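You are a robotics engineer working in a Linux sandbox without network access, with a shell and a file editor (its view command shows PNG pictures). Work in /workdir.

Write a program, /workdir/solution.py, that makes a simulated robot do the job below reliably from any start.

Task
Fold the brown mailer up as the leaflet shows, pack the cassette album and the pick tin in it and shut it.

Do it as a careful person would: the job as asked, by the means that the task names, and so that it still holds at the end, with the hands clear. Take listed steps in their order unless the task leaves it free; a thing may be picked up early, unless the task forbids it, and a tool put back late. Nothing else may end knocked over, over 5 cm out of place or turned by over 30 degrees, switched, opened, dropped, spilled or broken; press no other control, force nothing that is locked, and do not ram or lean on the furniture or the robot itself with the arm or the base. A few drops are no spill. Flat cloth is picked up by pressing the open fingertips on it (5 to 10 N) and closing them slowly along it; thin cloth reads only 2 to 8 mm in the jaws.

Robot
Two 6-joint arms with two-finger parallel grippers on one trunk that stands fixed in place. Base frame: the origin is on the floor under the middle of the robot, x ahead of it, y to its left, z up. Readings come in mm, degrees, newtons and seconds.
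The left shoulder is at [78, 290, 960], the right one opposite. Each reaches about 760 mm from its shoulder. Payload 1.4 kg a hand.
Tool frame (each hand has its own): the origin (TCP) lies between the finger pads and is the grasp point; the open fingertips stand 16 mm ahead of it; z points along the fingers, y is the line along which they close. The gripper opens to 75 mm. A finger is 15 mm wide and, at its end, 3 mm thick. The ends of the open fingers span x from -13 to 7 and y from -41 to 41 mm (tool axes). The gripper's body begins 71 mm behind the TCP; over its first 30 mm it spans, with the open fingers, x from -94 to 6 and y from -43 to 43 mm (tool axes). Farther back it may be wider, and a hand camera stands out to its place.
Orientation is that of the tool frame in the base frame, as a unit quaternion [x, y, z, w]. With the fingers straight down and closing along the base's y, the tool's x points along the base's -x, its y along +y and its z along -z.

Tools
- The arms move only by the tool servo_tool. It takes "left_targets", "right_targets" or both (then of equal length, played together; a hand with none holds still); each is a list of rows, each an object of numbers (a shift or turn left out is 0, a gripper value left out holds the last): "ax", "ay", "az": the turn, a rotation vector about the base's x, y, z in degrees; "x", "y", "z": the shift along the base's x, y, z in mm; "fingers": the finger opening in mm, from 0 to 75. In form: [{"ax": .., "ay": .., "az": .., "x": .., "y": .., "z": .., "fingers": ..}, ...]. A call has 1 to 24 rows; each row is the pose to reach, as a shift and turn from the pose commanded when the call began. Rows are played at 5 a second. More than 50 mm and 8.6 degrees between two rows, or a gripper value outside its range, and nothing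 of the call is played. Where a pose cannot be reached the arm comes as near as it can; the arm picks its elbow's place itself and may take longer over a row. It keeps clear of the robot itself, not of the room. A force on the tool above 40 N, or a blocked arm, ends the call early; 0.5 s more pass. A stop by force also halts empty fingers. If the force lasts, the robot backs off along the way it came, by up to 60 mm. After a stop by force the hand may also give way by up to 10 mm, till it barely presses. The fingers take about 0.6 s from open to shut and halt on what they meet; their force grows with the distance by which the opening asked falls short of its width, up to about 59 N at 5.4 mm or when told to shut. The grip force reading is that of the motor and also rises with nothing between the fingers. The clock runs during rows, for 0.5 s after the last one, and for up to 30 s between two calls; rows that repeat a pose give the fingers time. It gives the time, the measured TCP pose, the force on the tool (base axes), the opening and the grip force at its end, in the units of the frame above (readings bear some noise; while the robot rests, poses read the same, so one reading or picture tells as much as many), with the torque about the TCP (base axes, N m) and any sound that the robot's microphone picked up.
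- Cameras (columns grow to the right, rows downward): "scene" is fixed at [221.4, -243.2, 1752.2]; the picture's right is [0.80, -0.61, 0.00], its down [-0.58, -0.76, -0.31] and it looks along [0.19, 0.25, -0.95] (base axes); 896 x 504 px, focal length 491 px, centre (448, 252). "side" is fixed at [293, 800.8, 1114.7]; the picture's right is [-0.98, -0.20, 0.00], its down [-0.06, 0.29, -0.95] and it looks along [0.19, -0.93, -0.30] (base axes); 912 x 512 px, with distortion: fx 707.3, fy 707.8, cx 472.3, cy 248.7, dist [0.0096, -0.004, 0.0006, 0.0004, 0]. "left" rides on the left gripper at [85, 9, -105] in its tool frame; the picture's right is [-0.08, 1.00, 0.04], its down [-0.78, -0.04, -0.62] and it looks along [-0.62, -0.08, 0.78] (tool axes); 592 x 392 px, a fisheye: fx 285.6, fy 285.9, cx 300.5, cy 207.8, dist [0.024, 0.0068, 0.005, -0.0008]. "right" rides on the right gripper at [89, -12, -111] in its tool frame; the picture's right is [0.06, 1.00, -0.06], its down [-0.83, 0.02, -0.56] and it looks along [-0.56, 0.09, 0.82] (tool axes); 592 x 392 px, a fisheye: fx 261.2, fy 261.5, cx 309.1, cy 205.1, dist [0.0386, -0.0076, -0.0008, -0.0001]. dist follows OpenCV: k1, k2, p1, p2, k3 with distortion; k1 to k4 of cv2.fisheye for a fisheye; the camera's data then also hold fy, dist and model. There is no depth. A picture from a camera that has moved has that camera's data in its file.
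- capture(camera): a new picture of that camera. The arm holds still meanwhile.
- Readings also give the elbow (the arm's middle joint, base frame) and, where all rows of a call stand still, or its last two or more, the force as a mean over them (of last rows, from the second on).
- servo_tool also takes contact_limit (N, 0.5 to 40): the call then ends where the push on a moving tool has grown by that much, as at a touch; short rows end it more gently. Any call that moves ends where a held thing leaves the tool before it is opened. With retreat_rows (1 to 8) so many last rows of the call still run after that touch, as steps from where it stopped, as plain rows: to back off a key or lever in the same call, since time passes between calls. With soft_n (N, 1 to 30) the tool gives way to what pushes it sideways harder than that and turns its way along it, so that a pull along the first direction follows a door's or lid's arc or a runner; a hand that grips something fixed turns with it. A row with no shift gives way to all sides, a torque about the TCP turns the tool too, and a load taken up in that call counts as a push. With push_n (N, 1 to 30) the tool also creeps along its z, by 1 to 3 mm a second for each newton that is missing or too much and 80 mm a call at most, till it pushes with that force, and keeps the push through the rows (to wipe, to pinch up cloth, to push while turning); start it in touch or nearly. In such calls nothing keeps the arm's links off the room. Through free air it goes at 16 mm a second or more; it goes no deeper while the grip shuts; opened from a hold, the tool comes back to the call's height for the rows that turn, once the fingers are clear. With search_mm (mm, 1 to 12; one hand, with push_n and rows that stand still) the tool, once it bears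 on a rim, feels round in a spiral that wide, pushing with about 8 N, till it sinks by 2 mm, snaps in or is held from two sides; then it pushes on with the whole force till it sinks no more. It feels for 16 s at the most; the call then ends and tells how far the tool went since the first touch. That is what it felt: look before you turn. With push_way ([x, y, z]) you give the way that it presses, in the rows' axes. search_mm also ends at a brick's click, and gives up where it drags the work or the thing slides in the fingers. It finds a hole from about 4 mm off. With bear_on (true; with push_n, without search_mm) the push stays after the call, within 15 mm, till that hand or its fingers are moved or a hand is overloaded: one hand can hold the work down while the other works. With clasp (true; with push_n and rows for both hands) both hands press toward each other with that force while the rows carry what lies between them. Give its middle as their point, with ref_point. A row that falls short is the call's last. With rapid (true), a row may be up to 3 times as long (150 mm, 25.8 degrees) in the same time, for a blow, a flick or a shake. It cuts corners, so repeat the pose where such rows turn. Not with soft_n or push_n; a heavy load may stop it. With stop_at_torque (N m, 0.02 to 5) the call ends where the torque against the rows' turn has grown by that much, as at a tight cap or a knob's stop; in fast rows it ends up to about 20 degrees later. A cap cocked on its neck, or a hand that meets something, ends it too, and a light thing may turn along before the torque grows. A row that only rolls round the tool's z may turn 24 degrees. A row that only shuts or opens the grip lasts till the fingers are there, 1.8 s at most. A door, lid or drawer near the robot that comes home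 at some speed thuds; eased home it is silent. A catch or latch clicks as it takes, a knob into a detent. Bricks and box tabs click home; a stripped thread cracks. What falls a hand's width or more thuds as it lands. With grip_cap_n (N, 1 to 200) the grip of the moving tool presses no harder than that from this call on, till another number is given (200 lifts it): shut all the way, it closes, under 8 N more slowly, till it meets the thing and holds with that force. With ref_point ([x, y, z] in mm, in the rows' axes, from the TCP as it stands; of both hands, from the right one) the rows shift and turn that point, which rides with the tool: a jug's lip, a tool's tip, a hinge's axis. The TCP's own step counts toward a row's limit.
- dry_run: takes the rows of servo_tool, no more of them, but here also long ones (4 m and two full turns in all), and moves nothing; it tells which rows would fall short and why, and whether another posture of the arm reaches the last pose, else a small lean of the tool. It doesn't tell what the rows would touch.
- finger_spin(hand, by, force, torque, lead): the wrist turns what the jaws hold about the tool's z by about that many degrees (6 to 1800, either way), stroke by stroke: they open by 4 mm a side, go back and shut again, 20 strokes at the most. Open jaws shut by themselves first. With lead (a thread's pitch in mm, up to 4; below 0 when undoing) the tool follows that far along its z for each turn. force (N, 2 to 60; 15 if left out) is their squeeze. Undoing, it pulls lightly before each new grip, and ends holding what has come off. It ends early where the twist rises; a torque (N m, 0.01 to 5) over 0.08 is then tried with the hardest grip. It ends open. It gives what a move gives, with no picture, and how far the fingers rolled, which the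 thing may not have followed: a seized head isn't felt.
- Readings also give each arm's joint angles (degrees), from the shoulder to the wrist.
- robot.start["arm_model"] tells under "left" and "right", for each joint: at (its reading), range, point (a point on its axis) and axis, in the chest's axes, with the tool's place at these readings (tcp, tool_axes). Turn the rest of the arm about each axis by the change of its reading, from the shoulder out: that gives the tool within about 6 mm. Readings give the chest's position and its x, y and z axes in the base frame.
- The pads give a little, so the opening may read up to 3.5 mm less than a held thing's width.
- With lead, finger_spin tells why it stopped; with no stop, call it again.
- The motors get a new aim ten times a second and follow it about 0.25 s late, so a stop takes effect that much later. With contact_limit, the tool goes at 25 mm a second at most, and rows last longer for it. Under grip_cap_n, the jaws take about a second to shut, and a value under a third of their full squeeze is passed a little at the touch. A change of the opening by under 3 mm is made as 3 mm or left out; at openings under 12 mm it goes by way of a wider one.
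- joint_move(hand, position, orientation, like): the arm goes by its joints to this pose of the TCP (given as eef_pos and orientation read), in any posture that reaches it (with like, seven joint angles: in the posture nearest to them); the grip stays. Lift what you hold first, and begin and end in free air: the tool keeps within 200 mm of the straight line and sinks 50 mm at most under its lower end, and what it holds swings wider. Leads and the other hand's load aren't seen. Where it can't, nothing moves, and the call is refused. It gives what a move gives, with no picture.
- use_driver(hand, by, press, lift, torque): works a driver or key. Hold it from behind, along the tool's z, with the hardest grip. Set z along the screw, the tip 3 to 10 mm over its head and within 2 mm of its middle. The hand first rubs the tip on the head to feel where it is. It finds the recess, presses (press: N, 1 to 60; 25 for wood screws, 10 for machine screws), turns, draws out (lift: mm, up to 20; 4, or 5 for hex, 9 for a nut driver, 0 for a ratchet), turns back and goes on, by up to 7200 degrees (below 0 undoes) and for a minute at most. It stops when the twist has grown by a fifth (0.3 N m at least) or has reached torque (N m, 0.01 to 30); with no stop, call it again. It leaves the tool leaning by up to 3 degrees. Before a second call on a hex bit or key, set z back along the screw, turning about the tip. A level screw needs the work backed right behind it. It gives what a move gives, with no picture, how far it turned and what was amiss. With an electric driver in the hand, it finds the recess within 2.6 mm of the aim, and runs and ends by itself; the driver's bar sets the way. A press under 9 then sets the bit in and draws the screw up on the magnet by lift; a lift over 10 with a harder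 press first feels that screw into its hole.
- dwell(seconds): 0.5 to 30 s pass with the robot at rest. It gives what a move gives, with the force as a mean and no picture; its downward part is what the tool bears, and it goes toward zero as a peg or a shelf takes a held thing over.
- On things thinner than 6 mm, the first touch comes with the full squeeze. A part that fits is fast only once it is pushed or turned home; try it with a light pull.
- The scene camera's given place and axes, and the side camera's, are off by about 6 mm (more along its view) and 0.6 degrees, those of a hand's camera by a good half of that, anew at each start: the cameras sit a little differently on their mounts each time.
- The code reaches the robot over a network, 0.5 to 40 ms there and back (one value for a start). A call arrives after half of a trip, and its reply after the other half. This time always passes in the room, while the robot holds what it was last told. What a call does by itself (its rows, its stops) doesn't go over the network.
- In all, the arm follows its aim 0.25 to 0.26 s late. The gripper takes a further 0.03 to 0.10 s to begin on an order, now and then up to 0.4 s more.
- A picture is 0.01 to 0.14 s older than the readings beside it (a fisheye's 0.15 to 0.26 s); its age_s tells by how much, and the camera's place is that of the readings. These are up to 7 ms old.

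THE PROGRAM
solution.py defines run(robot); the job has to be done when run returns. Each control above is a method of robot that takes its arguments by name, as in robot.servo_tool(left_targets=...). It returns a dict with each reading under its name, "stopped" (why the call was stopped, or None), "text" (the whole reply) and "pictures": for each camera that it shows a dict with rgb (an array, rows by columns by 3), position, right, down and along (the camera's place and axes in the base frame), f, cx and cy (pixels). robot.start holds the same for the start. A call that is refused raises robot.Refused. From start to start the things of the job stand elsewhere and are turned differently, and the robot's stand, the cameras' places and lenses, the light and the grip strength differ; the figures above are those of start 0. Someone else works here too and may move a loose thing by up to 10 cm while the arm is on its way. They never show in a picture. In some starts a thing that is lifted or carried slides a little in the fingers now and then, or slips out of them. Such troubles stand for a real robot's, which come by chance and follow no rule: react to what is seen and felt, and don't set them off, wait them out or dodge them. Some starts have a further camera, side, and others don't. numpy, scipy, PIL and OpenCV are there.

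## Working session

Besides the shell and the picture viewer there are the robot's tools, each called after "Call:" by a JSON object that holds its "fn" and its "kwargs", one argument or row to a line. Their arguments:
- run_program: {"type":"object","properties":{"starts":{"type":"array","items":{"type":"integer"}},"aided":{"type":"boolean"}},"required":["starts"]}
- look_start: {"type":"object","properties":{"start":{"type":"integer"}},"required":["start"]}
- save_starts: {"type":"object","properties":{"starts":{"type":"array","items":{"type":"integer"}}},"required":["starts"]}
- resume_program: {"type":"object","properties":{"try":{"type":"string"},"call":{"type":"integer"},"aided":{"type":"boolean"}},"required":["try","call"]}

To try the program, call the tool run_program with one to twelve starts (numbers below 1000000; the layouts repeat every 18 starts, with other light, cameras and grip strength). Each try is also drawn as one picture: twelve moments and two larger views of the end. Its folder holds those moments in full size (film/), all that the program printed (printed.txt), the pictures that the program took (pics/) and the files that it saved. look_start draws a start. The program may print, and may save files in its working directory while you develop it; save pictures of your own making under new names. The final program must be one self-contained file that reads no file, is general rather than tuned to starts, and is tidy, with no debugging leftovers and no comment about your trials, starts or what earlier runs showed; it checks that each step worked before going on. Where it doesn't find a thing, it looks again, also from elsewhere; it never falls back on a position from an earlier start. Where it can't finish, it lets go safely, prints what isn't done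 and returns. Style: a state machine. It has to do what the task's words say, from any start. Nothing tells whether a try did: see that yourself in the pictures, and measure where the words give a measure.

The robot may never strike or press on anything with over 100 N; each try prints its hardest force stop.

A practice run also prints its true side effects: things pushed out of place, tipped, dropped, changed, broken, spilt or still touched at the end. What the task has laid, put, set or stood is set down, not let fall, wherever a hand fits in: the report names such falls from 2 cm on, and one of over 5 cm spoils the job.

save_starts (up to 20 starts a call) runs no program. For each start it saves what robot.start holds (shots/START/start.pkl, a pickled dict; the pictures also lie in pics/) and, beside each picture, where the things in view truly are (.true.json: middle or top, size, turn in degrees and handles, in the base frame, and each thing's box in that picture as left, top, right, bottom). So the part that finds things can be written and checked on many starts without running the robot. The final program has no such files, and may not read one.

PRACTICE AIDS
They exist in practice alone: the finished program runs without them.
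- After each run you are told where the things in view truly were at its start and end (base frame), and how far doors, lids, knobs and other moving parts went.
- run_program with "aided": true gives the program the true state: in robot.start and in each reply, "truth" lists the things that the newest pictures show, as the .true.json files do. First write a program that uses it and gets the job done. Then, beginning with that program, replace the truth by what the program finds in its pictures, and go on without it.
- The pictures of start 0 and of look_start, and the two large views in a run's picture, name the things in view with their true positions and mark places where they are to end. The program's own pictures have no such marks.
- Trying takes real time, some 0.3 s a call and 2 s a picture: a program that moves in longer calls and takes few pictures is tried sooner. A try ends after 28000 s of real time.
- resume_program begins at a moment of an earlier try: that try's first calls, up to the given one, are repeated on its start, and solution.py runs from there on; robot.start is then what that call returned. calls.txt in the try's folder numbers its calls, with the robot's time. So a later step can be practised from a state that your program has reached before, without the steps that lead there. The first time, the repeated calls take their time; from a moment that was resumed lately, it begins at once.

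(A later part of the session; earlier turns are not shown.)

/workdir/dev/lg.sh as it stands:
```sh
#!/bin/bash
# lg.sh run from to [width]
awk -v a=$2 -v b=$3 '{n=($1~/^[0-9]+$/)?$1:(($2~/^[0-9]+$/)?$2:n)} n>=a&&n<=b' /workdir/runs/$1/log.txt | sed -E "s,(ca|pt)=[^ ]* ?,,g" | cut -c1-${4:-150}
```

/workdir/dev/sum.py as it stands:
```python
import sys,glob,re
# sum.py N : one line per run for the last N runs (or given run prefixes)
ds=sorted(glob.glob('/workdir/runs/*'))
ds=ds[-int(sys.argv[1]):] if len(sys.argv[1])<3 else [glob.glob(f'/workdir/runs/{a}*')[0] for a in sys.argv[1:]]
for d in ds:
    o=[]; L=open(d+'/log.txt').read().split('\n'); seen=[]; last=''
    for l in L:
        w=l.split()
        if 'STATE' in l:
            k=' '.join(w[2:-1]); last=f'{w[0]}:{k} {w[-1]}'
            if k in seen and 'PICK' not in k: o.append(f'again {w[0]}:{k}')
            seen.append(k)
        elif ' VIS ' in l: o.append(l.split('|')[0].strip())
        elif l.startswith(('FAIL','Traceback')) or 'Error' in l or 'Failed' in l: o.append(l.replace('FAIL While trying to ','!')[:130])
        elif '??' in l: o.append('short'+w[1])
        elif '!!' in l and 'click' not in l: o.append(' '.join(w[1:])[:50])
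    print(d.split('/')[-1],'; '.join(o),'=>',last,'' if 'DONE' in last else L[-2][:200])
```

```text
truly, at the end (base frame, mm): brown mailer middle [395.0, -6.0, 732.0], turned -91.0 degrees; cassette album middle [411.0, -9.0, 743.0], turned -93.0 degrees; brown mailer inside top [399.0, -6.0, 734.0], turned -91.0 degrees; pick tin middle [396.0, -7.0, 759.0], turned 179.0 degrees; brown mailer right wall top middle [393.0, -103.0, 792.0], turned to 80.5 degrees (shut 90.0, open 0.0); brown mailer right front ear middle [361.0, -102.0, 761.0], turned to 89.5 degrees (shut 90.0, open 0.0); brown mailer right outer wall middle [393.0, -106.0, 762.0], turned to 89.6 degrees (shut 90.0, open 0.0); brown mailer left wall top middle [397.0, 92.0, 792.0], turned to 79.9 degrees (shut 90.0, open 0.0); brown mailer left front ear middle [366.0, 93.0, 761.0], turned to 89.5 degrees (shut 90.0, open 0.0); brown mailer right inner wall middle [393.0, -99.0, 763.0], turned to 98.7 degrees (shut 90.0, open 0.0); brown mailer right lid wing middle [393.0, -95.0, 767.0], turned to 89.0 degrees (shut 90.0, open 0.0); brown mailer left outer wall middle [397.0, 95.0, 762.0], turned to 89.6 degrees (shut 90.0, open 0.0); brown mailer right back ear middle [423.0, -104.0, 760.0], turned to 89.5 degrees (shut 90.0, open 0.0); brown mailer left inner wall middle [397.0, 88.0, 764.0], turned to 99.3 degrees (shut 90.0, open 0.0); brown mailer left lid wing middle [397.0, 84.0, 767.0], turned to 89.0 degrees (shut 90.0, open 0.0); brown mailer left back ear middle [428.0, 91.0, 760.0], turned to 89.5 degrees (shut 90.0, open 0.0)
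truly, parts that move: brown mailer left wall top turns from 90 (shut) to 0 (open) degrees: 0 at the start, 0 to 100.2 on the way, 79.9 at the end; brown mailer left inner wall turns from 90 (shut) to 0 (open) degrees: 0 at the start, -2 to 108.1 on the way, 99.3 at the end; brown mailer left outer wall turns from 90 (shut) to 0 (open) degrees: -0 at the start, -0.1 to 90.5 on the way, 89.6 at the end; brown mailer left front ear turns from 90 (shut) to 0 (open) degrees: -0 at the start, -27.9 to 154.1 on the way, 89.5 at the end; brown mailer left back ear turns from 90 (shut) to 0 (open) degrees: 0 at the start, -0.8 to 151 on the way, 89.5 at the end; brown mailer front wall turns from 90 (shut) to 0 (open) degrees: 0 at the start, 0 to 146.9 on the way, 89.1 at the end; brown mailer left lid wing turns from 90 (shut) to 0 (open) degrees: 0 at the start, 0 to 161.9 on the way, 89 at the end; brown mailer back wall turns from 90 (shut) to 0 (open) degrees: -0 at the start, -0 to 141.2 on the way, 91.3 at the end

start 27: the program ran to its end; ended at 779 s after 360 calls; force stops 0; side effects: none; picture: runs/096_start27/film.png
truly, at the start (base frame, mm): brown mailer middle [417.0, -45.0, 744.0], turned -89.0 degrees; cassette album middle [451.0, 272.0, 779.0], turned -82.0 degrees; brown mailer inside top [421.0, -45.0, 745.0], turned -89.0 degrees; pick tin middle [508.0, -384.0, 751.0], turned -33.0 degrees; brown mailer left front ear middle [330.0, 76.0, 744.0], turned to -0.0 degrees (shut 90.0, open 0.0); brown mailer front wall middle [330.0, -45.0, 744.0], turned to 0.0 degrees (shut 90.0, open 0.0); brown mailer left outer wall middle [416.0, 85.0, 744.0], turned to -0.0 degrees (shut 90.0, open 0.0); brown mailer left wall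 top middle [416.0, 119.0, 744.0], turned to 0.0 degrees (shut 90.0, open 0.0); brown mailer left inner wall middle [415.0, 152.0, 744.0], turned to 0.0 degrees (shut 90.0, open 0.0); brown mailer left back ear middle [503.0, 77.0, 744.0], turned to 0.0 degrees (shut 90.0, open 0.0); brown mailer right inner wall middle [419.0, -242.0, 744.0], turned to 0.0 degrees (shut 90.0, open 0.0); brown mailer right front ear middle [332.0, -167.0, 744.0], turned to -0.0 degrees (shut 90.0, open 0.0); brown mailer back wall middle [505.0, -44.0, 744.0], turned to -0.0 degrees (shut 90.0, open 0.0); brown mailer right wall top middle [419.0, -209.0, 744.0], turned to 0.0 degrees (shut 90.0, open 0.0); brown mailer right outer wall middle [418.0, -175.0, 744.0], turned to -0.0 degrees (shut 90.0, open 0.0); brown mailer left lid wing middle [592.0, 67.0, 744.0], turned to 0.0 degrees (shut 90.0, open 0.0)
truly, at the end (base frame, mm): brown mailer middle [404.0, -6.0, 744.0], turned -90.0 degrees; cassette album middle [421.0, -5.0, 754.0], turned -90.0 degrees; brown mailer inside top [408.0, -6.0, 745.0], turned -90.0 degrees; pick tin middle [410.0, -5.0, 771.0], turned -1.0 degrees; brown mailer left wall top middle [405.0, 90.0, 805.0], turned to 80.1 degrees (shut 90.0, open 0.0); brown mailer right wall top middle [404.0, -102.0, 805.0], turned to 80.4 degrees (shut 90.0, open 0.0); brown mailer left front ear middle [373.0, 90.0, 773.0], turned to 89.5 degrees (shut 90.0, open 0.0); brown mailer right front ear middle [372.0, -102.0, 773.0], turned to 89.5 degrees (shut 90.0, open 0.0); brown mailer left outer wall middle [405.0, 94.0, 774.0], turned to 89.6 degrees (shut 90.0, open 0.0); brown mailer right outer wall middle [404.0, -105.0, 774.0], turned to 89.6 degrees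 (shut 90.0, open 0.0); brown mailer left inner wall middle [405.0, 86.0, 776.0], turned to 99.1 degrees (shut 90.0, open 0.0); brown mailer left lid wing middle [405.0, 82.0, 780.0], turned to 89.0 degrees (shut 90.0, open 0.0); brown mailer right inner wall middle [404.0, -98.0, 776.0], turned to 98.9 degrees (shut 90.0, open 0.0); brown mailer right lid wing middle [404.0, -94.0, 780.0], turned to 89.0 degrees (shut 90.0, open 0.0); brown mailer left back ear middle [436.0, 90.0, 772.0], turned to 89.5 degrees (shut 90.0, open 0.0); brown mailer right back ear middle [435.0, -102.0, 772.0], turned to 89.5 degrees (shut 90.0, open 0.0)
truly, parts that move: brown mailer left front ear turns from 90 (shut) to 0 (open) degrees: -0 at the start, -31.3 to 154.6 on the way, 89.5 at the end; brown mailer front wall turns from 90 (shut) to 0 (open) degrees: 0 at the start, 0 to 147.9 on the way, 89.1 at the end; brown mailer left outer wall turns from 90 (shut) to 0 (open) degrees: -0 at the start, -0 to 90.4 on the way, 89.6 at the end; brown mailer left wall top turns from 90 (shut) to 0 (open) degrees: 0 at the start, 0 to 99.5 on the way, 80.1 at the end; brown mailer left inner wall turns from 90 (shut) to 0 (open) degrees: 0 at the start, -1.4 to 107.3 on the way, 99.1 at the end; brown mailer left back ear turns from 90 (shut) to 0 (open) degrees: 0 at the start, -6.1 to 150.9 on the way, 89.5 at the end; brown mailer right inner wall turns from 90 (shut) to 0 (open) degrees: 0 at the start, -1.2 to 110.6 on the way, 98.9 at the end; brown mailer right front ear turns from 90 (shut) to 0 (open) degrees: -0 at the start, -31.3 to 155.3 on the way, 89.5 at the end

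start 29: the program ran to its end; ended at 767 s after 360 calls; force stops 0; side effects: none; picture: runs/096_start29/film.png
truly, at the start (base frame, mm): brown mailer middle [304.0, 9.0, 733.0], turned -63.0 degrees; cassette album middle [381.0, 329.0, 765.0], turned -91.0 degrees; brown mailer inside top [308.0, 10.0, 735.0], turned -63.0 degrees; pick tin middle [459.0, -310.0, 739.0], turned 56.0 degrees; brown mailer right front ear middle [283.0, -130.0, 733.0], turned to -0.0 degrees (shut 90.0, open 0.0); brown mailer right outer wall middle [358.0, -100.0, 733.0], turned to -0.0 degrees (shut 90.0, open 0.0); brown mailer right wall top middle [372.0, -127.0, 733.0], turned to 0.0 degrees (shut 90.0, open 0.0); brown mailer right inner wall middle [385.0, -154.0, 733.0], turned to 0.0 degrees (shut 90.0, open 0.0); brown mailer front wall middle [231.0, -28.0, 733.0], turned to 0.0 degrees (shut 90.0, open 0.0); brown mailer right back ear middle [429.0, -58.0, 733.0], turned to 0.0 degrees (shut 90.0, open 0.0); brown mailer back wall middle [378.0, 46.0, 733.0], turned to -0.0 degrees (shut 90.0, open 0.0); brown mailer right lid wing middle [497.0, -9.0, 733.0], turned to 0.0 degrees (shut 90.0, open 0.0); brown mailer left front ear middle [180.0, 75.0, 733.0], turned to -0.0 degrees (shut 90.0, open 0.0); brown mailer left outer wall middle [250.0, 117.0, 733.0], turned to -0.0 degrees (shut 90.0, open 0.0); brown mailer lid middle [451.0, 82.0, 733.0], turned to -0.0 degrees (shut 90.0, open 0.0); brown mailer left back ear middle [326.0, 148.0, 733.0], turned to 0.0 degrees (shut 90.0, open 0.0)
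truly, at the end (base frame, mm): brown mailer middle [388.0, 11.0, 733.0], turned -90.0 degrees; cassette album middle [405.0, 7.0, 742.0], turned 92.0 degrees; brown mailer inside top [391.0, 11.0, 735.0], turned -90.0 degrees; pick tin middle [395.0, 10.0, 758.0], turned -1.0 degrees; brown mailer left wall top middle [388.0, 102.0, 788.0], turned to 79.8 degrees (shut 90.0, open 0.0); brown mailer left front ear middle [357.0, 102.0, 759.0], turned to 89.5 degrees (shut 90.0, open 0.0); brown mailer left outer wall middle [388.0, 105.0, 760.0], turned to 89.6 degrees (shut 90.0, open 0.0); brown mailer right wall top middle [387.0, -79.0, 788.0], turned to 79.9 degrees (shut 90.0, open 0.0); brown mailer left inner wall middle [388.0, 98.0, 762.0], turned to 99.4 degrees (shut 90.0, open 0.0); brown mailer left lid wing middle [388.0, 94.0, 765.0], turned to 88.9 degrees (shut 90.0, open 0.0); brown mailer right front ear middle [356.0, -79.0, 759.0], turned to 89.5 degrees (shut 90.0, open 0.0); brown mailer left back ear middle [418.0, 101.0, 759.0], turned to 89.5 degrees (shut 90.0, open 0.0); brown mailer right outer wall middle [387.0, -83.0, 760.0], turned to 89.6 degrees (shut 90.0, open 0.0); brown mailer right inner wall middle [387.0, -76.0, 762.0], turned to 99.3 degrees (shut 90.0, open 0.0); brown mailer right lid wing middle [388.0, -72.0, 765.0], turned to 88.9 degrees (shut 90.0, open 0.0); brown mailer right back ear middle [418.0, -79.0, 759.0], turned to 89.5 degrees (shut 90.0, open 0.0)
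truly, parts that move: brown mailer right front ear turns from 90 (shut) to 0 (open) degrees: -0 at the start, -23.2 to 151.7 on the way, 89.5 at the end; brown mailer right outer wall turns from 90 (shut) to 0 (open) degrees: -0 at the start, -0 to 90.5 on the way, 89.6 at the end; brown mailer right wall top turns from 90 (shut) to 0 (open) degrees: 0 at the start, 0 to 102.4 on the way, 79.9 at the end; brown mailer right inner wall turns from 90 (shut) to 0 (open) degrees: 0 at the start, -3.4 to 110.6 on the way, 99.3 at the end; brown mailer front wall turns from 90 (shut) to 0 (open) degrees: 0 at the start, 0 to 144.6 on the way, 89.2 at the end; brown mailer right back ear turns from 90 (shut) to 0 (open) degrees: 0 at the start, -14.6 to 153.5 on the way, 89.5 at the end; brown mailer back wall turns from 90 (shut) to 0 (open) degrees: -0 at the start, -0 to 141.6 on the way, 91.3 at the end; brown mailer right lid wing turns from 90 (shut) to 0 (open) degrees: 0 at the start, 0 to 157.6 on the way, 88.9 at the end

start 30: the program ran to its end; ended at 885 s after 424 calls; force stops 1, the hardest at 46 N; side effects: none; picture: runs/096_start30/film.png
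truly, at the start (base frame, mm): brown mailer middle [365.0, -18.0, 747.0], turned -63.0 degrees; cassette album middle [418.0, 287.0, 783.0], turned -118.0 degrees; brown mailer inside top [368.0, -16.0, 748.0], turned -63.0 degrees; pick tin middle [489.0, -366.0, 753.0], turned -22.0 degrees; brown mailer left wall top middle [293.0, 124.0, 747.0], turned to 0.0 degrees (shut 90.0, open 0.0); brown mailer left outer wall middle [308.0, 94.0, 747.0], turned to -0.0 degrees (shut 90.0, open 0.0); brown mailer left inner wall middle [278.0, 154.0, 747.0], turned to 0.0 degrees (shut 90.0, open 0.0); brown mailer left back ear middle [391.0, 127.0, 747.0], turned to 0.0 degrees (shut 90.0, open 0.0); brown mailer left front ear middle [232.0, 46.0, 747.0], turned to -0.0 degrees (shut 90.0, open 0.0); brown mailer right front ear middle [338.0, -163.0, 747.0], turned to -0.0 degrees (shut 90.0, open 0.0); brown mailer front wall middle [284.0, -59.0, 747.0], turned to 0.0 degrees (shut 90.0, open 0.0); brown mailer right outer wall middle [421.0, -129.0, 747.0], turned to -0.0 degrees (shut 90.0, open 0.0); brown mailer back wall middle [446.0, 23.0, 747.0], turned to -0.0 degrees (shut 90.0, open 0.0); brown mailer right wall top middle [436.0, -159.0, 747.0], turned to 0.0 degrees (shut 90.0, open 0.0); brown mailer left lid wing middle [479.0, 158.0, 747.0], turned to 0.0 degrees (shut 90.0, open 0.0); brown mailer right inner wall middle [451.0, -189.0, 747.0], turned to 0.0 degrees (shut 90.0, open 0.0)
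truly, at the end (base frame, mm): brown mailer middle [322.0, -42.0, 747.0], turned -100.0 degrees; cassette album middle [340.0, -42.0, 757.0], turned 81.0 degrees; brown mailer inside top [326.0, -43.0, 748.0], turned -100.0 degrees; pick tin middle [337.0, -45.0, 773.0], turned -13.0 degrees; brown mailer right lid wing middle [327.0, -129.0, 858.0], turned to 83.4 degrees (shut 90.0, open 0.0); brown mailer right wall top middle [307.0, -132.0, 808.0], turned to 93.5 degrees (shut 90.0, open 0.0); brown mailer right outer wall middle [306.0, -135.0, 778.0], turned to 89.6 degrees (shut 90.0, open 0.0); brown mailer right back ear middle [339.0, -137.0, 775.0], turned to 89.5 degrees (shut 90.0, open 0.0); brown mailer right inner wall middle [308.0, -128.0, 777.0], turned to 85.8 degrees (shut 90.0, open 0.0); brown mailer right front ear middle [274.0, -126.0, 776.0], turned to 89.5 degrees (shut 90.0, open 0.0); brown mailer tuck flap middle [339.0, -45.0, 946.0], turned to -3.6 degrees (shut 90.0, open 0.0); snare drum second tension screw middle [581.0, 540.0, 709.0], turned to -0.0 degrees (shut 0.0, open 360.0); brown mailer lid middle [363.0, -49.0, 864.0], turned to 16.5 degrees (shut 90.0, open 0.0); brown mailer left lid wing middle [356.0, 39.0, 858.0], turned to 82.3 degrees (shut 90.0, open 0.0); brown mailer left wall top middle [338.0, 47.0, 808.0], turned to 93.7 degrees (shut 90.0, open 0.0); brown mailer left front ear middle [304.0, 53.0, 776.0], turned to 89.5 degrees (shut 90.0, open 0.0)
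truly, parts that move: brown mailer left wall top turns from 90 (shut) to 0 (open) degrees: 0 at the start, 0 to 101.3 on the way, 93.7 at the end; brown mailer left outer wall turns from 90 (shut) to 0 (open) degrees: -0 at the start, -0 to 90.4 on the way, 89.6 at the end; brown mailer left inner wall turns from 90 (shut) to 0 (open) degrees: 0 at the start, -3.2 to 107.7 on the way, 85.7 at the end; brown mailer left back ear turns from 90 (shut) to 0 (open) degrees: 0 at the start, -0.9 to 151.4 on the way, 89.5 at the end; brown mailer left front ear turns from 90 (shut) to 0 (open) degrees: -0 at the start, -31.8 to 158.7 on the way, 89.5 at the end; brown mailer right front ear turns from 90 (shut) to 0 (open) degrees: -0 at the start, -31.8 to 156.1 on the way, 89.5 at the end; brown mailer front wall turns from 90 (shut) to 0 (open) degrees: 0 at the start, 0 to 147.9 on the way, 89.5 at the end; brown mailer right outer wall turns from 90 (shut) to 0 (open) degrees: -0 at the start, -0 to 90.4 on the way, 89.6 at the end

start 31: the program ran to its end; ended at 867 s after 378 calls; force stops 0; side effects: none; picture: runs/096_start31/film.png
truly, at the start (base frame, mm): brown mailer middle [437.0, 77.0, 744.0], turned -89.0 degrees; cassette album middle [494.0, 377.0, 777.0], turned -79.0 degrees; brown mailer inside top [441.0, 77.0, 745.0], turned -89.0 degrees; pick tin middle [520.0, -260.0, 751.0], turned 12.0 degrees; brown mailer left front ear middle [351.0, 199.0, 744.0], turned to -0.0 degrees (shut 90.0, open 0.0); brown mailer right front ear middle [357.0, -49.0, 744.0], turned to -0.0 degrees (shut 90.0, open 0.0); brown mailer left outer wall middle [434.0, 208.0, 744.0], turned to -0.0 degrees (shut 90.0, open 0.0);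 brown mailer left wall top middle [433.0, 240.0, 744.0], turned to 0.0 degrees (shut 90.0, open 0.0); brown mailer left inner wall middle [432.0, 271.0, 744.0], turned to 0.0 degrees (shut 90.0, open 0.0); brown mailer right wall top middle [441.0, -86.0, 744.0], turned to 0.0 degrees (shut 90.0, open 0.0); brown mailer right inner wall middle [442.0, -117.0, 744.0], turned to 0.0 degrees (shut 90.0, open 0.0); brown mailer front wall middle [353.0, 75.0, 744.0], turned to 0.0 degrees (shut 90.0, open 0.0); brown mailer right outer wall middle [440.0, -54.0, 744.0], turned to -0.0 degrees (shut 90.0, open 0.0); brown mailer left back ear middle [516.0, 203.0, 744.0], turned to 0.0 degrees (shut 90.0, open 0.0); brown mailer right back ear middle [523.0, -45.0, 744.0], turned to 0.0 degrees (shut 90.0, open 0.0); brown mailer back wall middle [521.0, 79.0, 744.0], turned to -0.0 degrees (shut 90.0, open 0.0)
truly, at the end (base frame, mm): brown mailer middle [412.0, -4.0, 744.0], turned -89.0 degrees; cassette album middle [429.0, -6.0, 754.0], turned -88.0 degrees; brown mailer inside top [416.0, -4.0, 745.0], turned -89.0 degrees; pick tin middle [420.0, -4.0, 771.0], turned 0.0 degrees; brown mailer left lid wing middle [466.0, 109.0, 855.0], turned to -1.3 degrees (shut 90.0, open 0.0); brown mailer right wall top middle [414.0, -104.0, 801.0], turned to 79.8 degrees (shut 90.0, open 0.0); brown mailer right lid wing middle [448.0, -96.0, 855.0], turned to 86.7 degrees (shut 90.0, open 0.0); brown mailer left wall top middle [410.0, 96.0, 801.0], turned to 79.8 degrees (shut 90.0, open 0.0); brown mailer right front ear middle [383.0, -104.0, 771.0], turned to 89.5 degrees (shut 90.0, open 0.0); brown mailer left front ear middle [379.0, 95.0, 771.0], turned to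 89.5 degrees (shut 90.0, open 0.0); brown mailer right outer wall middle [414.0, -107.0, 772.0], turned to 89.6 degrees (shut 90.0, open 0.0); brown mailer left outer wall middle [410.0, 99.0, 772.0], turned to 89.6 degrees (shut 90.0, open 0.0); brown mailer right inner wall middle [414.0, -100.0, 774.0], turned to 99.3 degrees (shut 90.0, open 0.0); brown mailer left inner wall middle [411.0, 92.0, 774.0], turned to 99.4 degrees (shut 90.0, open 0.0); brown mailer right back ear middle [444.0, -103.0, 771.0], turned to 89.5 degrees (shut 90.0, open 0.0); brown mailer left back ear middle [441.0, 96.0, 771.0], turned to 89.5 degrees (shut 90.0, open 0.0)
truly, parts that move: brown mailer left front ear turns from 90 (shut) to 0 (open) degrees: -0 at the start, -25.8 to 156.3 on the way, 89.5 at the end; brown mailer right front ear turns from 90 (shut) to 0 (open) degrees: -0 at the start, -25.8 to 153.2 on the way, 89.5 at the end; brown mailer left outer wall turns from 90 (shut) to 0 (open) degrees: -0 at the start, -0 to 90.4 on the way, 89.6 at the end; brown mailer left wall top turns from 90 (shut) to 0 (open) degrees: 0 at the start, 0 to 101.6 on the way, 79.8 at the end; brown mailer left inner wall turns from 90 (shut) to 0 (open) degrees: 0 at the start, -3.4 to 108.4 on the way, 99.4 at the end; brown mailer right wall top turns from 90 (shut) to 0 (open) degrees: 0 at the start, 0 to 104 on the way, 79.8 at the end; brown mailer right inner wall turns from 90 (shut) to 0 (open) degrees: 0 at the start, -3.7 to 110.6 on the way, 99.3 at the end; brown mailer front wall turns from 90 (shut) to 0 (open) degrees: 0 at the start, 0 to 145.7 on the way, 89.3 at the end

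start 33: the program ran to its end; ended at 784 s after 358 calls; force stops 0; side effects: none; picture: runs/096_start33/film.png
truly, at the start (base frame, mm): brown mailer middle [395.0, 54.0, 732.0], turned -86.0 degrees; cassette album middle [452.0, 348.0, 763.0], turned -77.0 degrees; brown mailer inside top [399.0, 54.0, 733.0], turned -86.0 degrees; pick tin middle [528.0, -348.0, 738.0], turned -162.0 degrees; brown mailer left outer wall middle [385.0, 179.0, 732.0], turned to -0.0 degrees (shut 90.0, open 0.0); brown mailer left wall top middle [383.0, 212.0, 732.0], turned to 0.0 degrees (shut 90.0, open 0.0); brown mailer left front ear middle [299.0, 166.0, 732.0], turned to -0.0 degrees (shut 90.0, open 0.0); brown mailer right front ear middle [317.0, -72.0, 732.0], turned to -0.0 degrees (shut 90.0, open 0.0); brown mailer left inner wall middle [380.0, 244.0, 732.0], turned to 0.0 degrees (shut 90.0, open 0.0); brown mailer right inner wall middle [410.0, -137.0, 732.0], turned to 0.0 degrees (shut 90.0, open 0.0); brown mailer right wall top middle [408.0, -104.0, 732.0], turned to 0.0 degrees (shut 90.0, open 0.0); brown mailer right outer wall middle [405.0, -72.0, 732.0], turned to -0.0 degrees (shut 90.0, open 0.0); brown mailer left back ear middle [473.0, 179.0, 732.0], turned to 0.0 degrees (shut 90.0, open 0.0); brown mailer front wall middle [307.0, 47.0, 732.0], turned to 0.0 degrees (shut 90.0, open 0.0); brown mailer back wall middle [484.0, 61.0, 732.0], turned to -0.0 degrees (shut 90.0, open 0.0); brown mailer right back ear middle [492.0, -58.0, 732.0], turned to 0.0 degrees (shut 90.0, open 0.0)
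truly, at the end (base frame, mm): brown mailer middle [396.0, 9.0, 732.0], turned -93.0 degrees; cassette album middle [415.0, 10.0, 741.0], turned 85.0 degrees; brown mailer inside top [400.0, 9.0, 733.0], turned -93.0 degrees; pick tin middle [409.0, 10.0, 757.0], turned 175.0 degrees; brown mailer left wall top middle [400.0, 102.0, 792.0], turned to 79.8 degrees (shut 90.0, open 0.0); brown mailer left front ear middle [367.0, 103.0, 760.0], turned to 89.5 degrees (shut 90.0, open 0.0); brown mailer left outer wall middle [400.0, 105.0, 762.0], turned to 89.6 degrees (shut 90.0, open 0.0); brown mailer left inner wall middle [400.0, 98.0, 763.0], turned to 99.4 degrees (shut 90.0, open 0.0); brown mailer right wall top middle [391.0, -84.0, 792.0], turned to 79.9 degrees (shut 90.0, open 0.0); brown mailer left lid wing middle [400.0, 94.0, 767.0], turned to 89.0 degrees (shut 90.0, open 0.0); brown mailer right front ear middle [358.0, -82.0, 760.0], turned to 89.5 degrees (shut 90.0, open 0.0); brown mailer right outer wall middle [391.0, -88.0, 762.0], turned to 89.6 degrees (shut 90.0, open 0.0); brown mailer left back ear middle [433.0, 100.0, 760.0], turned to 89.5 degrees (shut 90.0, open 0.0); brown mailer right inner wall middle [391.0, -80.0, 763.0], turned to 99.3 degrees (shut 90.0, open 0.0); brown mailer right lid wing middle [392.0, -76.0, 767.0], turned to 89.0 degrees (shut 90.0, open 0.0); brown mailer right back ear middle [424.0, -86.0, 760.0], turned to 89.5 degrees (shut 90.0, open 0.0)
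truly, parts that move: brown mailer left outer wall turns from 90 (shut) to 0 (open) degrees: -0 at the start, -0 to 90.4 on the way, 89.6 at the end; brown mailer left wall top turns from 90 (shut) to 0 (open) degrees: 0 at the start, 0 to 103 on the way, 79.8 at the end; brown mailer left front ear turns from 90 (shut) to 0 (open) degrees: -0 at the start, -41.1 to 152.6 on the way, 89.5 at the end; brown mailer right front ear turns from 90 (shut) to 0 (open) degrees: -0 at the start, -41.1 to 154.3 on the way, 89.5 at the end; brown mailer left inner wall turns from 90 (shut) to 0 (open) degrees: 0 at the start, -3.3 to 109.9 on the way, 99.4 at the end; brown mailer right inner wall turns from 90 (shut) to 0 (open) degrees: 0 at the start, -3.4 to 108.5 on the way, 99.3 at the end; brown mailer right wall top turns from 90 (shut) to 0 (open) degrees: 0 at the start, 0 to 103.9 on the way, 79.9 at the end; brown mailer right outer wall turns from 90 (shut) to 0 (open) degrees: -0 at the start, -0 to 90.4 on the way, 89.6 at the end

start 34: the program ran to its end; ended at 876 s after 385 calls; force stops 0; side effects: none; picture: runs/096_start34/film.png
truly, at the start (base frame, mm): brown mailer middle [332.0, -42.0, 735.0], turned -94.0 degrees; cassette album middle [445.0, 255.0, 771.0], turned -90.0 degrees; brown mailer inside top [336.0, -42.0, 737.0], turned -94.0 degrees; pick tin middle [329.0, -445.0, 742.0], turned 75.0 degrees; brown mailer right inner wall middle [318.0, -235.0, 735.0], turned to 0.0 degrees (shut 90.0, open 0.0); brown mailer left outer wall middle [341.0, 86.0, 735.0], turned to 0.0 degrees (shut 90.0, open 0.0); brown mailer left wall top middle [343.0, 119.0, 735.0], turned to 0.0 degrees (shut 90.0, open 0.0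); brown mailer right wall top middle [320.0, -203.0, 735.0], turned to 0.0 degrees (shut 90.0, open 0.0); brown mailer left inner wall middle [345.0, 151.0, 735.0], turned to 0.0 degrees (shut 90.0, open 0.0); brown mailer right outer wall middle [323.0, -170.0, 735.0], turned to 0.0 degrees (shut 90.0, open 0.0); brown mailer left front ear middle [250.0, 86.0, 735.0], turned to -0.0 degrees (shut 90.0, open 0.0); brown mailer left back ear middle [430.0, 74.0, 735.0], turned to 0.0 degrees (shut 90.0, open 0.0); brown mailer right back ear middle [413.0, -171.0, 735.0], turned to 0.0 degrees (shut 90.0, open 0.0); brown mailer right front ear middle [233.0, -158.0, 735.0], turned to -0.0 degrees (shut 90.0, open 0.0); brown mailer front wall middle [241.0, -36.0, 735.0], turned to 0.0 degrees (shut 90.0, open 0.0); brown mailer back wall middle [423.0, -49.0, 735.0], turned to -0.0 degrees (shut 90.0, open 0.0)
truly, at the end (base frame, mm): brown mailer middle [406.0, -2.0, 735.0], turned -93.0 degrees; cassette album middle [426.0, -4.0, 746.0], turned -91.0 degrees; brown mailer inside top [410.0, -2.0, 737.0], turned -93.0 degrees; pick tin middle [414.0, -4.0, 763.0], turned 177.0 degrees; brown mailer right wall top middle [401.0, -97.0, 795.0], turned to 81.6 degrees (shut 90.0, open 0.0); brown mailer left wall top middle [411.0, 94.0, 795.0], turned to 79.9 degrees (shut 90.0, open 0.0); brown mailer right front ear middle [366.0, -95.0, 764.0], turned to 89.5 degrees (shut 90.0, open 0.0); brown mailer left front ear middle [376.0, 95.0, 764.0], turned to 89.5 degrees (shut 90.0, open 0.0); brown mailer right outer wall middle [401.0, -100.0, 765.0], turned to 89.6 degrees (shut 90.0, open 0.0); brown mailer left outer wall middle [411.0, 97.0, 765.0],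 turned to 89.6 degrees (shut 90.0, open 0.0); brown mailer right inner wall middle [401.0, -93.0, 766.0], turned to 97.7 degrees (shut 90.0, open 0.0); brown mailer right lid wing middle [402.0, -89.0, 770.0], turned to 89.0 degrees (shut 90.0, open 0.0); brown mailer left inner wall middle [411.0, 90.0, 766.0], turned to 99.3 degrees (shut 90.0, open 0.0); brown mailer left lid wing middle [411.0, 86.0, 770.0], turned to 89.0 degrees (shut 90.0, open 0.0); brown mailer right back ear middle [435.0, -99.0, 763.0], turned to 89.6 degrees (shut 90.0, open 0.0); brown mailer left back ear middle [445.0, 92.0, 763.0], turned to 89.6 degrees (shut 90.0, open 0.0)
truly, parts that move: brown mailer right inner wall turns from 90 (shut) to 0 (open) degrees: 0 at the start, -3.4 to 110.4 on the way, 97.7 at the end; brown mailer left outer wall turns from 90 (shut) to 0 (open) degrees: 0 at the start, 0 to 90.5 on the way, 89.6 at the end; brown mailer left wall top turns from 90 (shut) to 0 (open) degrees: 0 at the start, 0 to 100.3 on the way, 79.9 at the end; brown mailer right wall top turns from 90 (shut) to 0 (open) degrees: 0 at the start, 0 to 102.3 on the way, 81.6 at the end; brown mailer left inner wall turns from 90 (shut) to 0 (open) degrees: 0 at the start, -1.8 to 108.1 on the way, 99.3 at the end; brown mailer right outer wall turns from 90 (shut) to 0 (open) degrees: 0 at the start, 0 to 90.4 on the way, 89.6 at the end; brown mailer left front ear turns from 90 (shut) to 0 (open) degrees: -0 at the start, -30.8 to 155.2 on the way, 89.5 at the end; brown mailer left back ear turns from 90 (shut) to 0 (open) degrees: 0 at the start, -6.1 to 152.2 on the way, 89.6 at the end
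```

```bash
cd /workdir; cp -r src /tmp/src_096; python3 dev/sum.py 12 | cut -c1-700; for f in runs/096*/log.txt; do grep ^END $f | grep -oE ' (L|T)=[-0-9]+' | tr '\n' ' '; echo -n '|'; done
```

```text
096_start18 again 57:HOOK_WING => 379:DONE t=787 
096_start19 87 VIS 51 e(1 0 0) L:2/-25 rlw:18/28; 102 VIS 58 e(1 1 0) B:48/66 rlw:17/28; again 102:FOLD_BACK; 113 VIS 63 e(0 1 0) rlw:16/28; again 113:RAISE_FRONT; 128 VIS 85 e(2 2 0) rlw:17/28; 134 stopped in row 4 (right hand): the force on th; !fold up the front wall: a move was stopped: stopped in row 4 (right hand): the force on the tool passed its limit at 40 N (the re; again 145:FOLD_FRONT; again 359:FOLD_WING right; again 366:FOLD_WING right; again 373:FOLD_WING right; again 380:FOLD_WING right; again 387:FOLD_WING right; FAIL Could not fold in the lid's right wing. Not done: shut the mailer. => 387:FOLD_WING right t=845 END bm=[432,-5,750]-87/0 ca=[443,-9,760]-89/90 pt=[441,-5,776]-
096_start20 again 66:HOOK_WING; again 273:HOOK_SIDE left => 407:DONE t=831 
096_start21 254 VIS 57 e(-1 -2 0) lbe:75/86 => 370:DONE t=766 
096_start24 again 55:HOOK_WING; again 71:HOOK_WING; again 87:HOOK_WING; again 104:HOOK_WING; again 121:HOOK_WING; again 138:HOOK_WING; again 155:HOOK_WING; again 171:HOOK_WING; again 187:HOOK_WING; again 204:HOOK_WING; FAIL Could not get a wing of the lid off the table. Not done: fold the tray, pack the cassette, pack the tin, shut the mailer. => 204:HOOK_WING t=364 END bm=[369,86,749]-94/0 ca=[508,390,781]-86/0 pt=[442,-325,755]1/0
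096_start25  => 357:DONE t=751 
096_start27 252 VIS 60 e(5 -1 0) lwt:47/40 => 358:DONE t=767 
096_start29 short66; short67; 339 VIS 48 e(0 -2 -1) llw:94/86; 346 VIS 71 e(0 -4 -1) T:58/50 llw:96/86 => 358:DONE t=755 
096_start30 again 58:HOOK_WING; 271 VIS 65 e(7 0 1) lbe:74/85; 310 stopped in row 6 (right hand): the held thing ; !pack the tin: a move was stopped: stopped in row 6 (right hand): the held thing left the tool; the commanded pose is now the meas; again 322:FIND_THINGS; again 339:PACK tin right; 376 stopped in row 10 (left hand): the held thing ; !fold the tuck flap: the left hand missed the tuck flap; again 383:RECOVER; 400 stopped in row 10 (left hand): the force on th; !shut the lid: a move was stopped: stopped in row 10 (left hand): the force on the tool passed its limit at 46 N (the readings are; again 400:RECOVER; 411 VIS 64 e(4 0 1) L:88/23 T:83/-4 llw:88/53 lwt:80/94 liw:99/86; 420 VI
096_start31 again 67:HOOK_WING; again 343:FOLD_WING right; again 350:FOLD_WING right; again 357:FOLD_WING right; again 364:FOLD_WING right; 371 VIS 63 e(-2 -2 0) rlw:63/87; again 371:FOLD_WING right; FAIL Could not fold in the lid's right wing. Not done: shut the mailer. => 371:FOLD_WING right t=845 END bm=[412,-4,744]-89/0 ca=[429,-6,754]-88/90 pt=[420,-4,771]0/0 lfe=90 rfe=90 low=90 lwt=80 liw=99 rwt=80 riw=99 F=89 row=90 lbe=90 rbe=90 B=90 llw=-1 rlw=87 rt=[517,405,503]-91/0 m=[624,402,487]-91
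096_start33 122 VIS 38 e(2 -1 0) lfe:-8/-19; 130 VIS 66 e(1 -1 0) lfe:-5/-19 => 356:DONE t=772 
096_start34 again 57:HOOK_WING; short233 => 383:DONE t=864 
 L=91  T=88 | L=-9  T=1 | L=91  T=88 | L=92  T=88 || L=91  T=88 | L=91  T=88 | L=91  T=88 | L=16  T=-4 || L=92  T=88 | L=92  T=88 |
```

```bash
cd /workdir; dev/lg.sh 096_start24 37 72 150; echo; dev/lg.sh 096_start24 171 204 130 | grep -v STATE
```

```text
37 let_go r(82 413 60) g70 e(3 1 3) F(1 0 0)  
38 THING tin (439 -330 745 -1 0 62 41 15) fit 0.46 0.76 e(-3 -5 -2) tilt 0
38 STATE HOOK_WING t=72
39 travel l(160 53 15) g75 e(-2 -2 0) F(0 0 1)  
40 pin l(156 55 0) g75 e(-5 0 -3) F(-9 4 27)  bm=[357,89,749]-94/0
41 travel r(178 96 20) g40 e(2 1 2) F(-1 0 1)  
44 SEE 42 e(0 0 0)  |  |  2s
45 hook r(174 98 3) g40 e(-3 4 1) F(-3 1 9)  bm=[358,89,749]-94/0
46 hook r(175 100 3) g40 e(-1 3 1) F(-2 1 10)  
47 hook r(175 102 3) g40 e(-1 3 1) F(-3 2 10)  
48 hook r(174 106 1) g40 e(-3 4 -1) F(-1 0 8)  
49 hook r(174 98 4) g41 e(-2 -6 3) F(0 7 4)  
50 hook r(180 63 49) g40 e(4 -17 7) F(-2 2 0)  
51 hook r(175 110 40) g40 e(-1 0 -2) F(2 -1 -1)  
52 unpin l(162 56 62) g75 e(6 0 1) F(0 0 -1)  
55 SEE 72 e(0 1 0)  | rlw:-0 |  2s
55 STATE HOOK_WING t=104
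56 travel l(160 55 14) g75 e(-1 0 -1) F(0 0 1)  
57 pin l(159 55 1) g75 e(-2 0 -2) F(-7 3 23)  bm=[360,89,749]-94/0
58 travel r(177 95 18) g40 e(1 0 0) F(0 0 0)  
61 SEE 49 e(-1 1 0)  |  |  1s
62 hook r(174 97 3) g40 e(-2 3 1) F(-1 0 7)  
63 hook r(172 101 3) g40 e(-4 4 0) F(-2 1 10)  
64 hook r(174 103 1) g40 e(-3 4 -1) F(-1 0 5)  
65 hook r(174 97 4) g41 e(-2 -4 3) F(0 6 0)  
66 hook r(179 61 49) g40 e(2 -17 7) F(-3 2 0)  
67 hook r(175 107 41) g40 e(-1 -1 0) F(2 -1 -1)  
68 unpin l(164 56 63) g75 e(7 -1 2) F(-1 1 0)  bm=[361,89,749]-94/0
71 SEE 73 e(-1 1 0)  | rlw:-0 |  2s
71 STATE HOOK_WING t=131
72 travel l(162 56 14) g75 e(1 1 -1) F(0 0 1)  

171 SEE 78 e(-3 2 0)  | rlw:-1 |  2s
172 travel l(161 56 14) g75 e(1 1 -1) F(0 0 0)  
173 pin l(157 55 1) g75 e(-4 0 -2) F(-7 5 26)  bm=[369,87,749]-95/0
174 travel r(175 95 17) g40 e(0 1 -1) F(0 0 1)  
177 SEE 48 e(-4 1 0)  |  |  1s
178 hook r(175 96 3) g40 e(-1 3 0) F(-1 -1 8)  
179 hook r(175 101 2) g40 e(-1 5 0) F(0 0 12)  
180 hook r(175 104 1) g40 e(-1 5 -2) F(0 1 5)  
181 hook r(175 97 4) g41 e(-1 -5 4) F(-5 9 0)  rlw=1
182 hook r(180 61 47) g40 e(4 -18 6) F(-3 2 0)  rlw=0
183 hook r(175 108 39) g40 e(-1 -1 -1) F(3 -2 -1)  
184 unpin l(161 55 63) g75 e(4 -1 2) F(0 -1 -2)  
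187 SEE 76 e(-4 2 0)  | rlw:-1 |  2s
188 travel l(159 56 13) g75 e(-2 1 -2) F(0 0 1)  
189 pin l(158 54 2) g75 e(-3 -1 -1) F(-4 4 18)  
190 travel r(175 94 18) g40 e(-1 -1 -1) F(0 0 0)  
193 SEE 51 e(-4 2 0)  |  |  1s
194 hook r(174 97 3) g40 e(-1 3 0) F(-3 1 9)  
195 hook r(174 100 3) g40 e(-1 4 0) F(-2 0 12)  
196 hook r(174 103 1) g40 e(-2 4 -1) F(-4 3 7)  
197 hook r(173 105 1) g40 e(-2 4 -1) F(-2 1 5)  
198 hook r(175 97 3) g41 e(-1 -6 3) F(-3 9 1)  bm=[369,87,749]-94/0
199 hook r(181 64 48) g40 e(5 -16 7) F(-3 2 0)  bm=[369,86,749]-94/0
200 hook r(176 110 41) g40 e(1 0 -1) F(2 -2 0)  
201 unpin l(165 53 66) g75 e(7 -1 4) F(0 0 -1)  
204 SEE 84 e(-3 3 -1)  | rlw:1 |  2s
```

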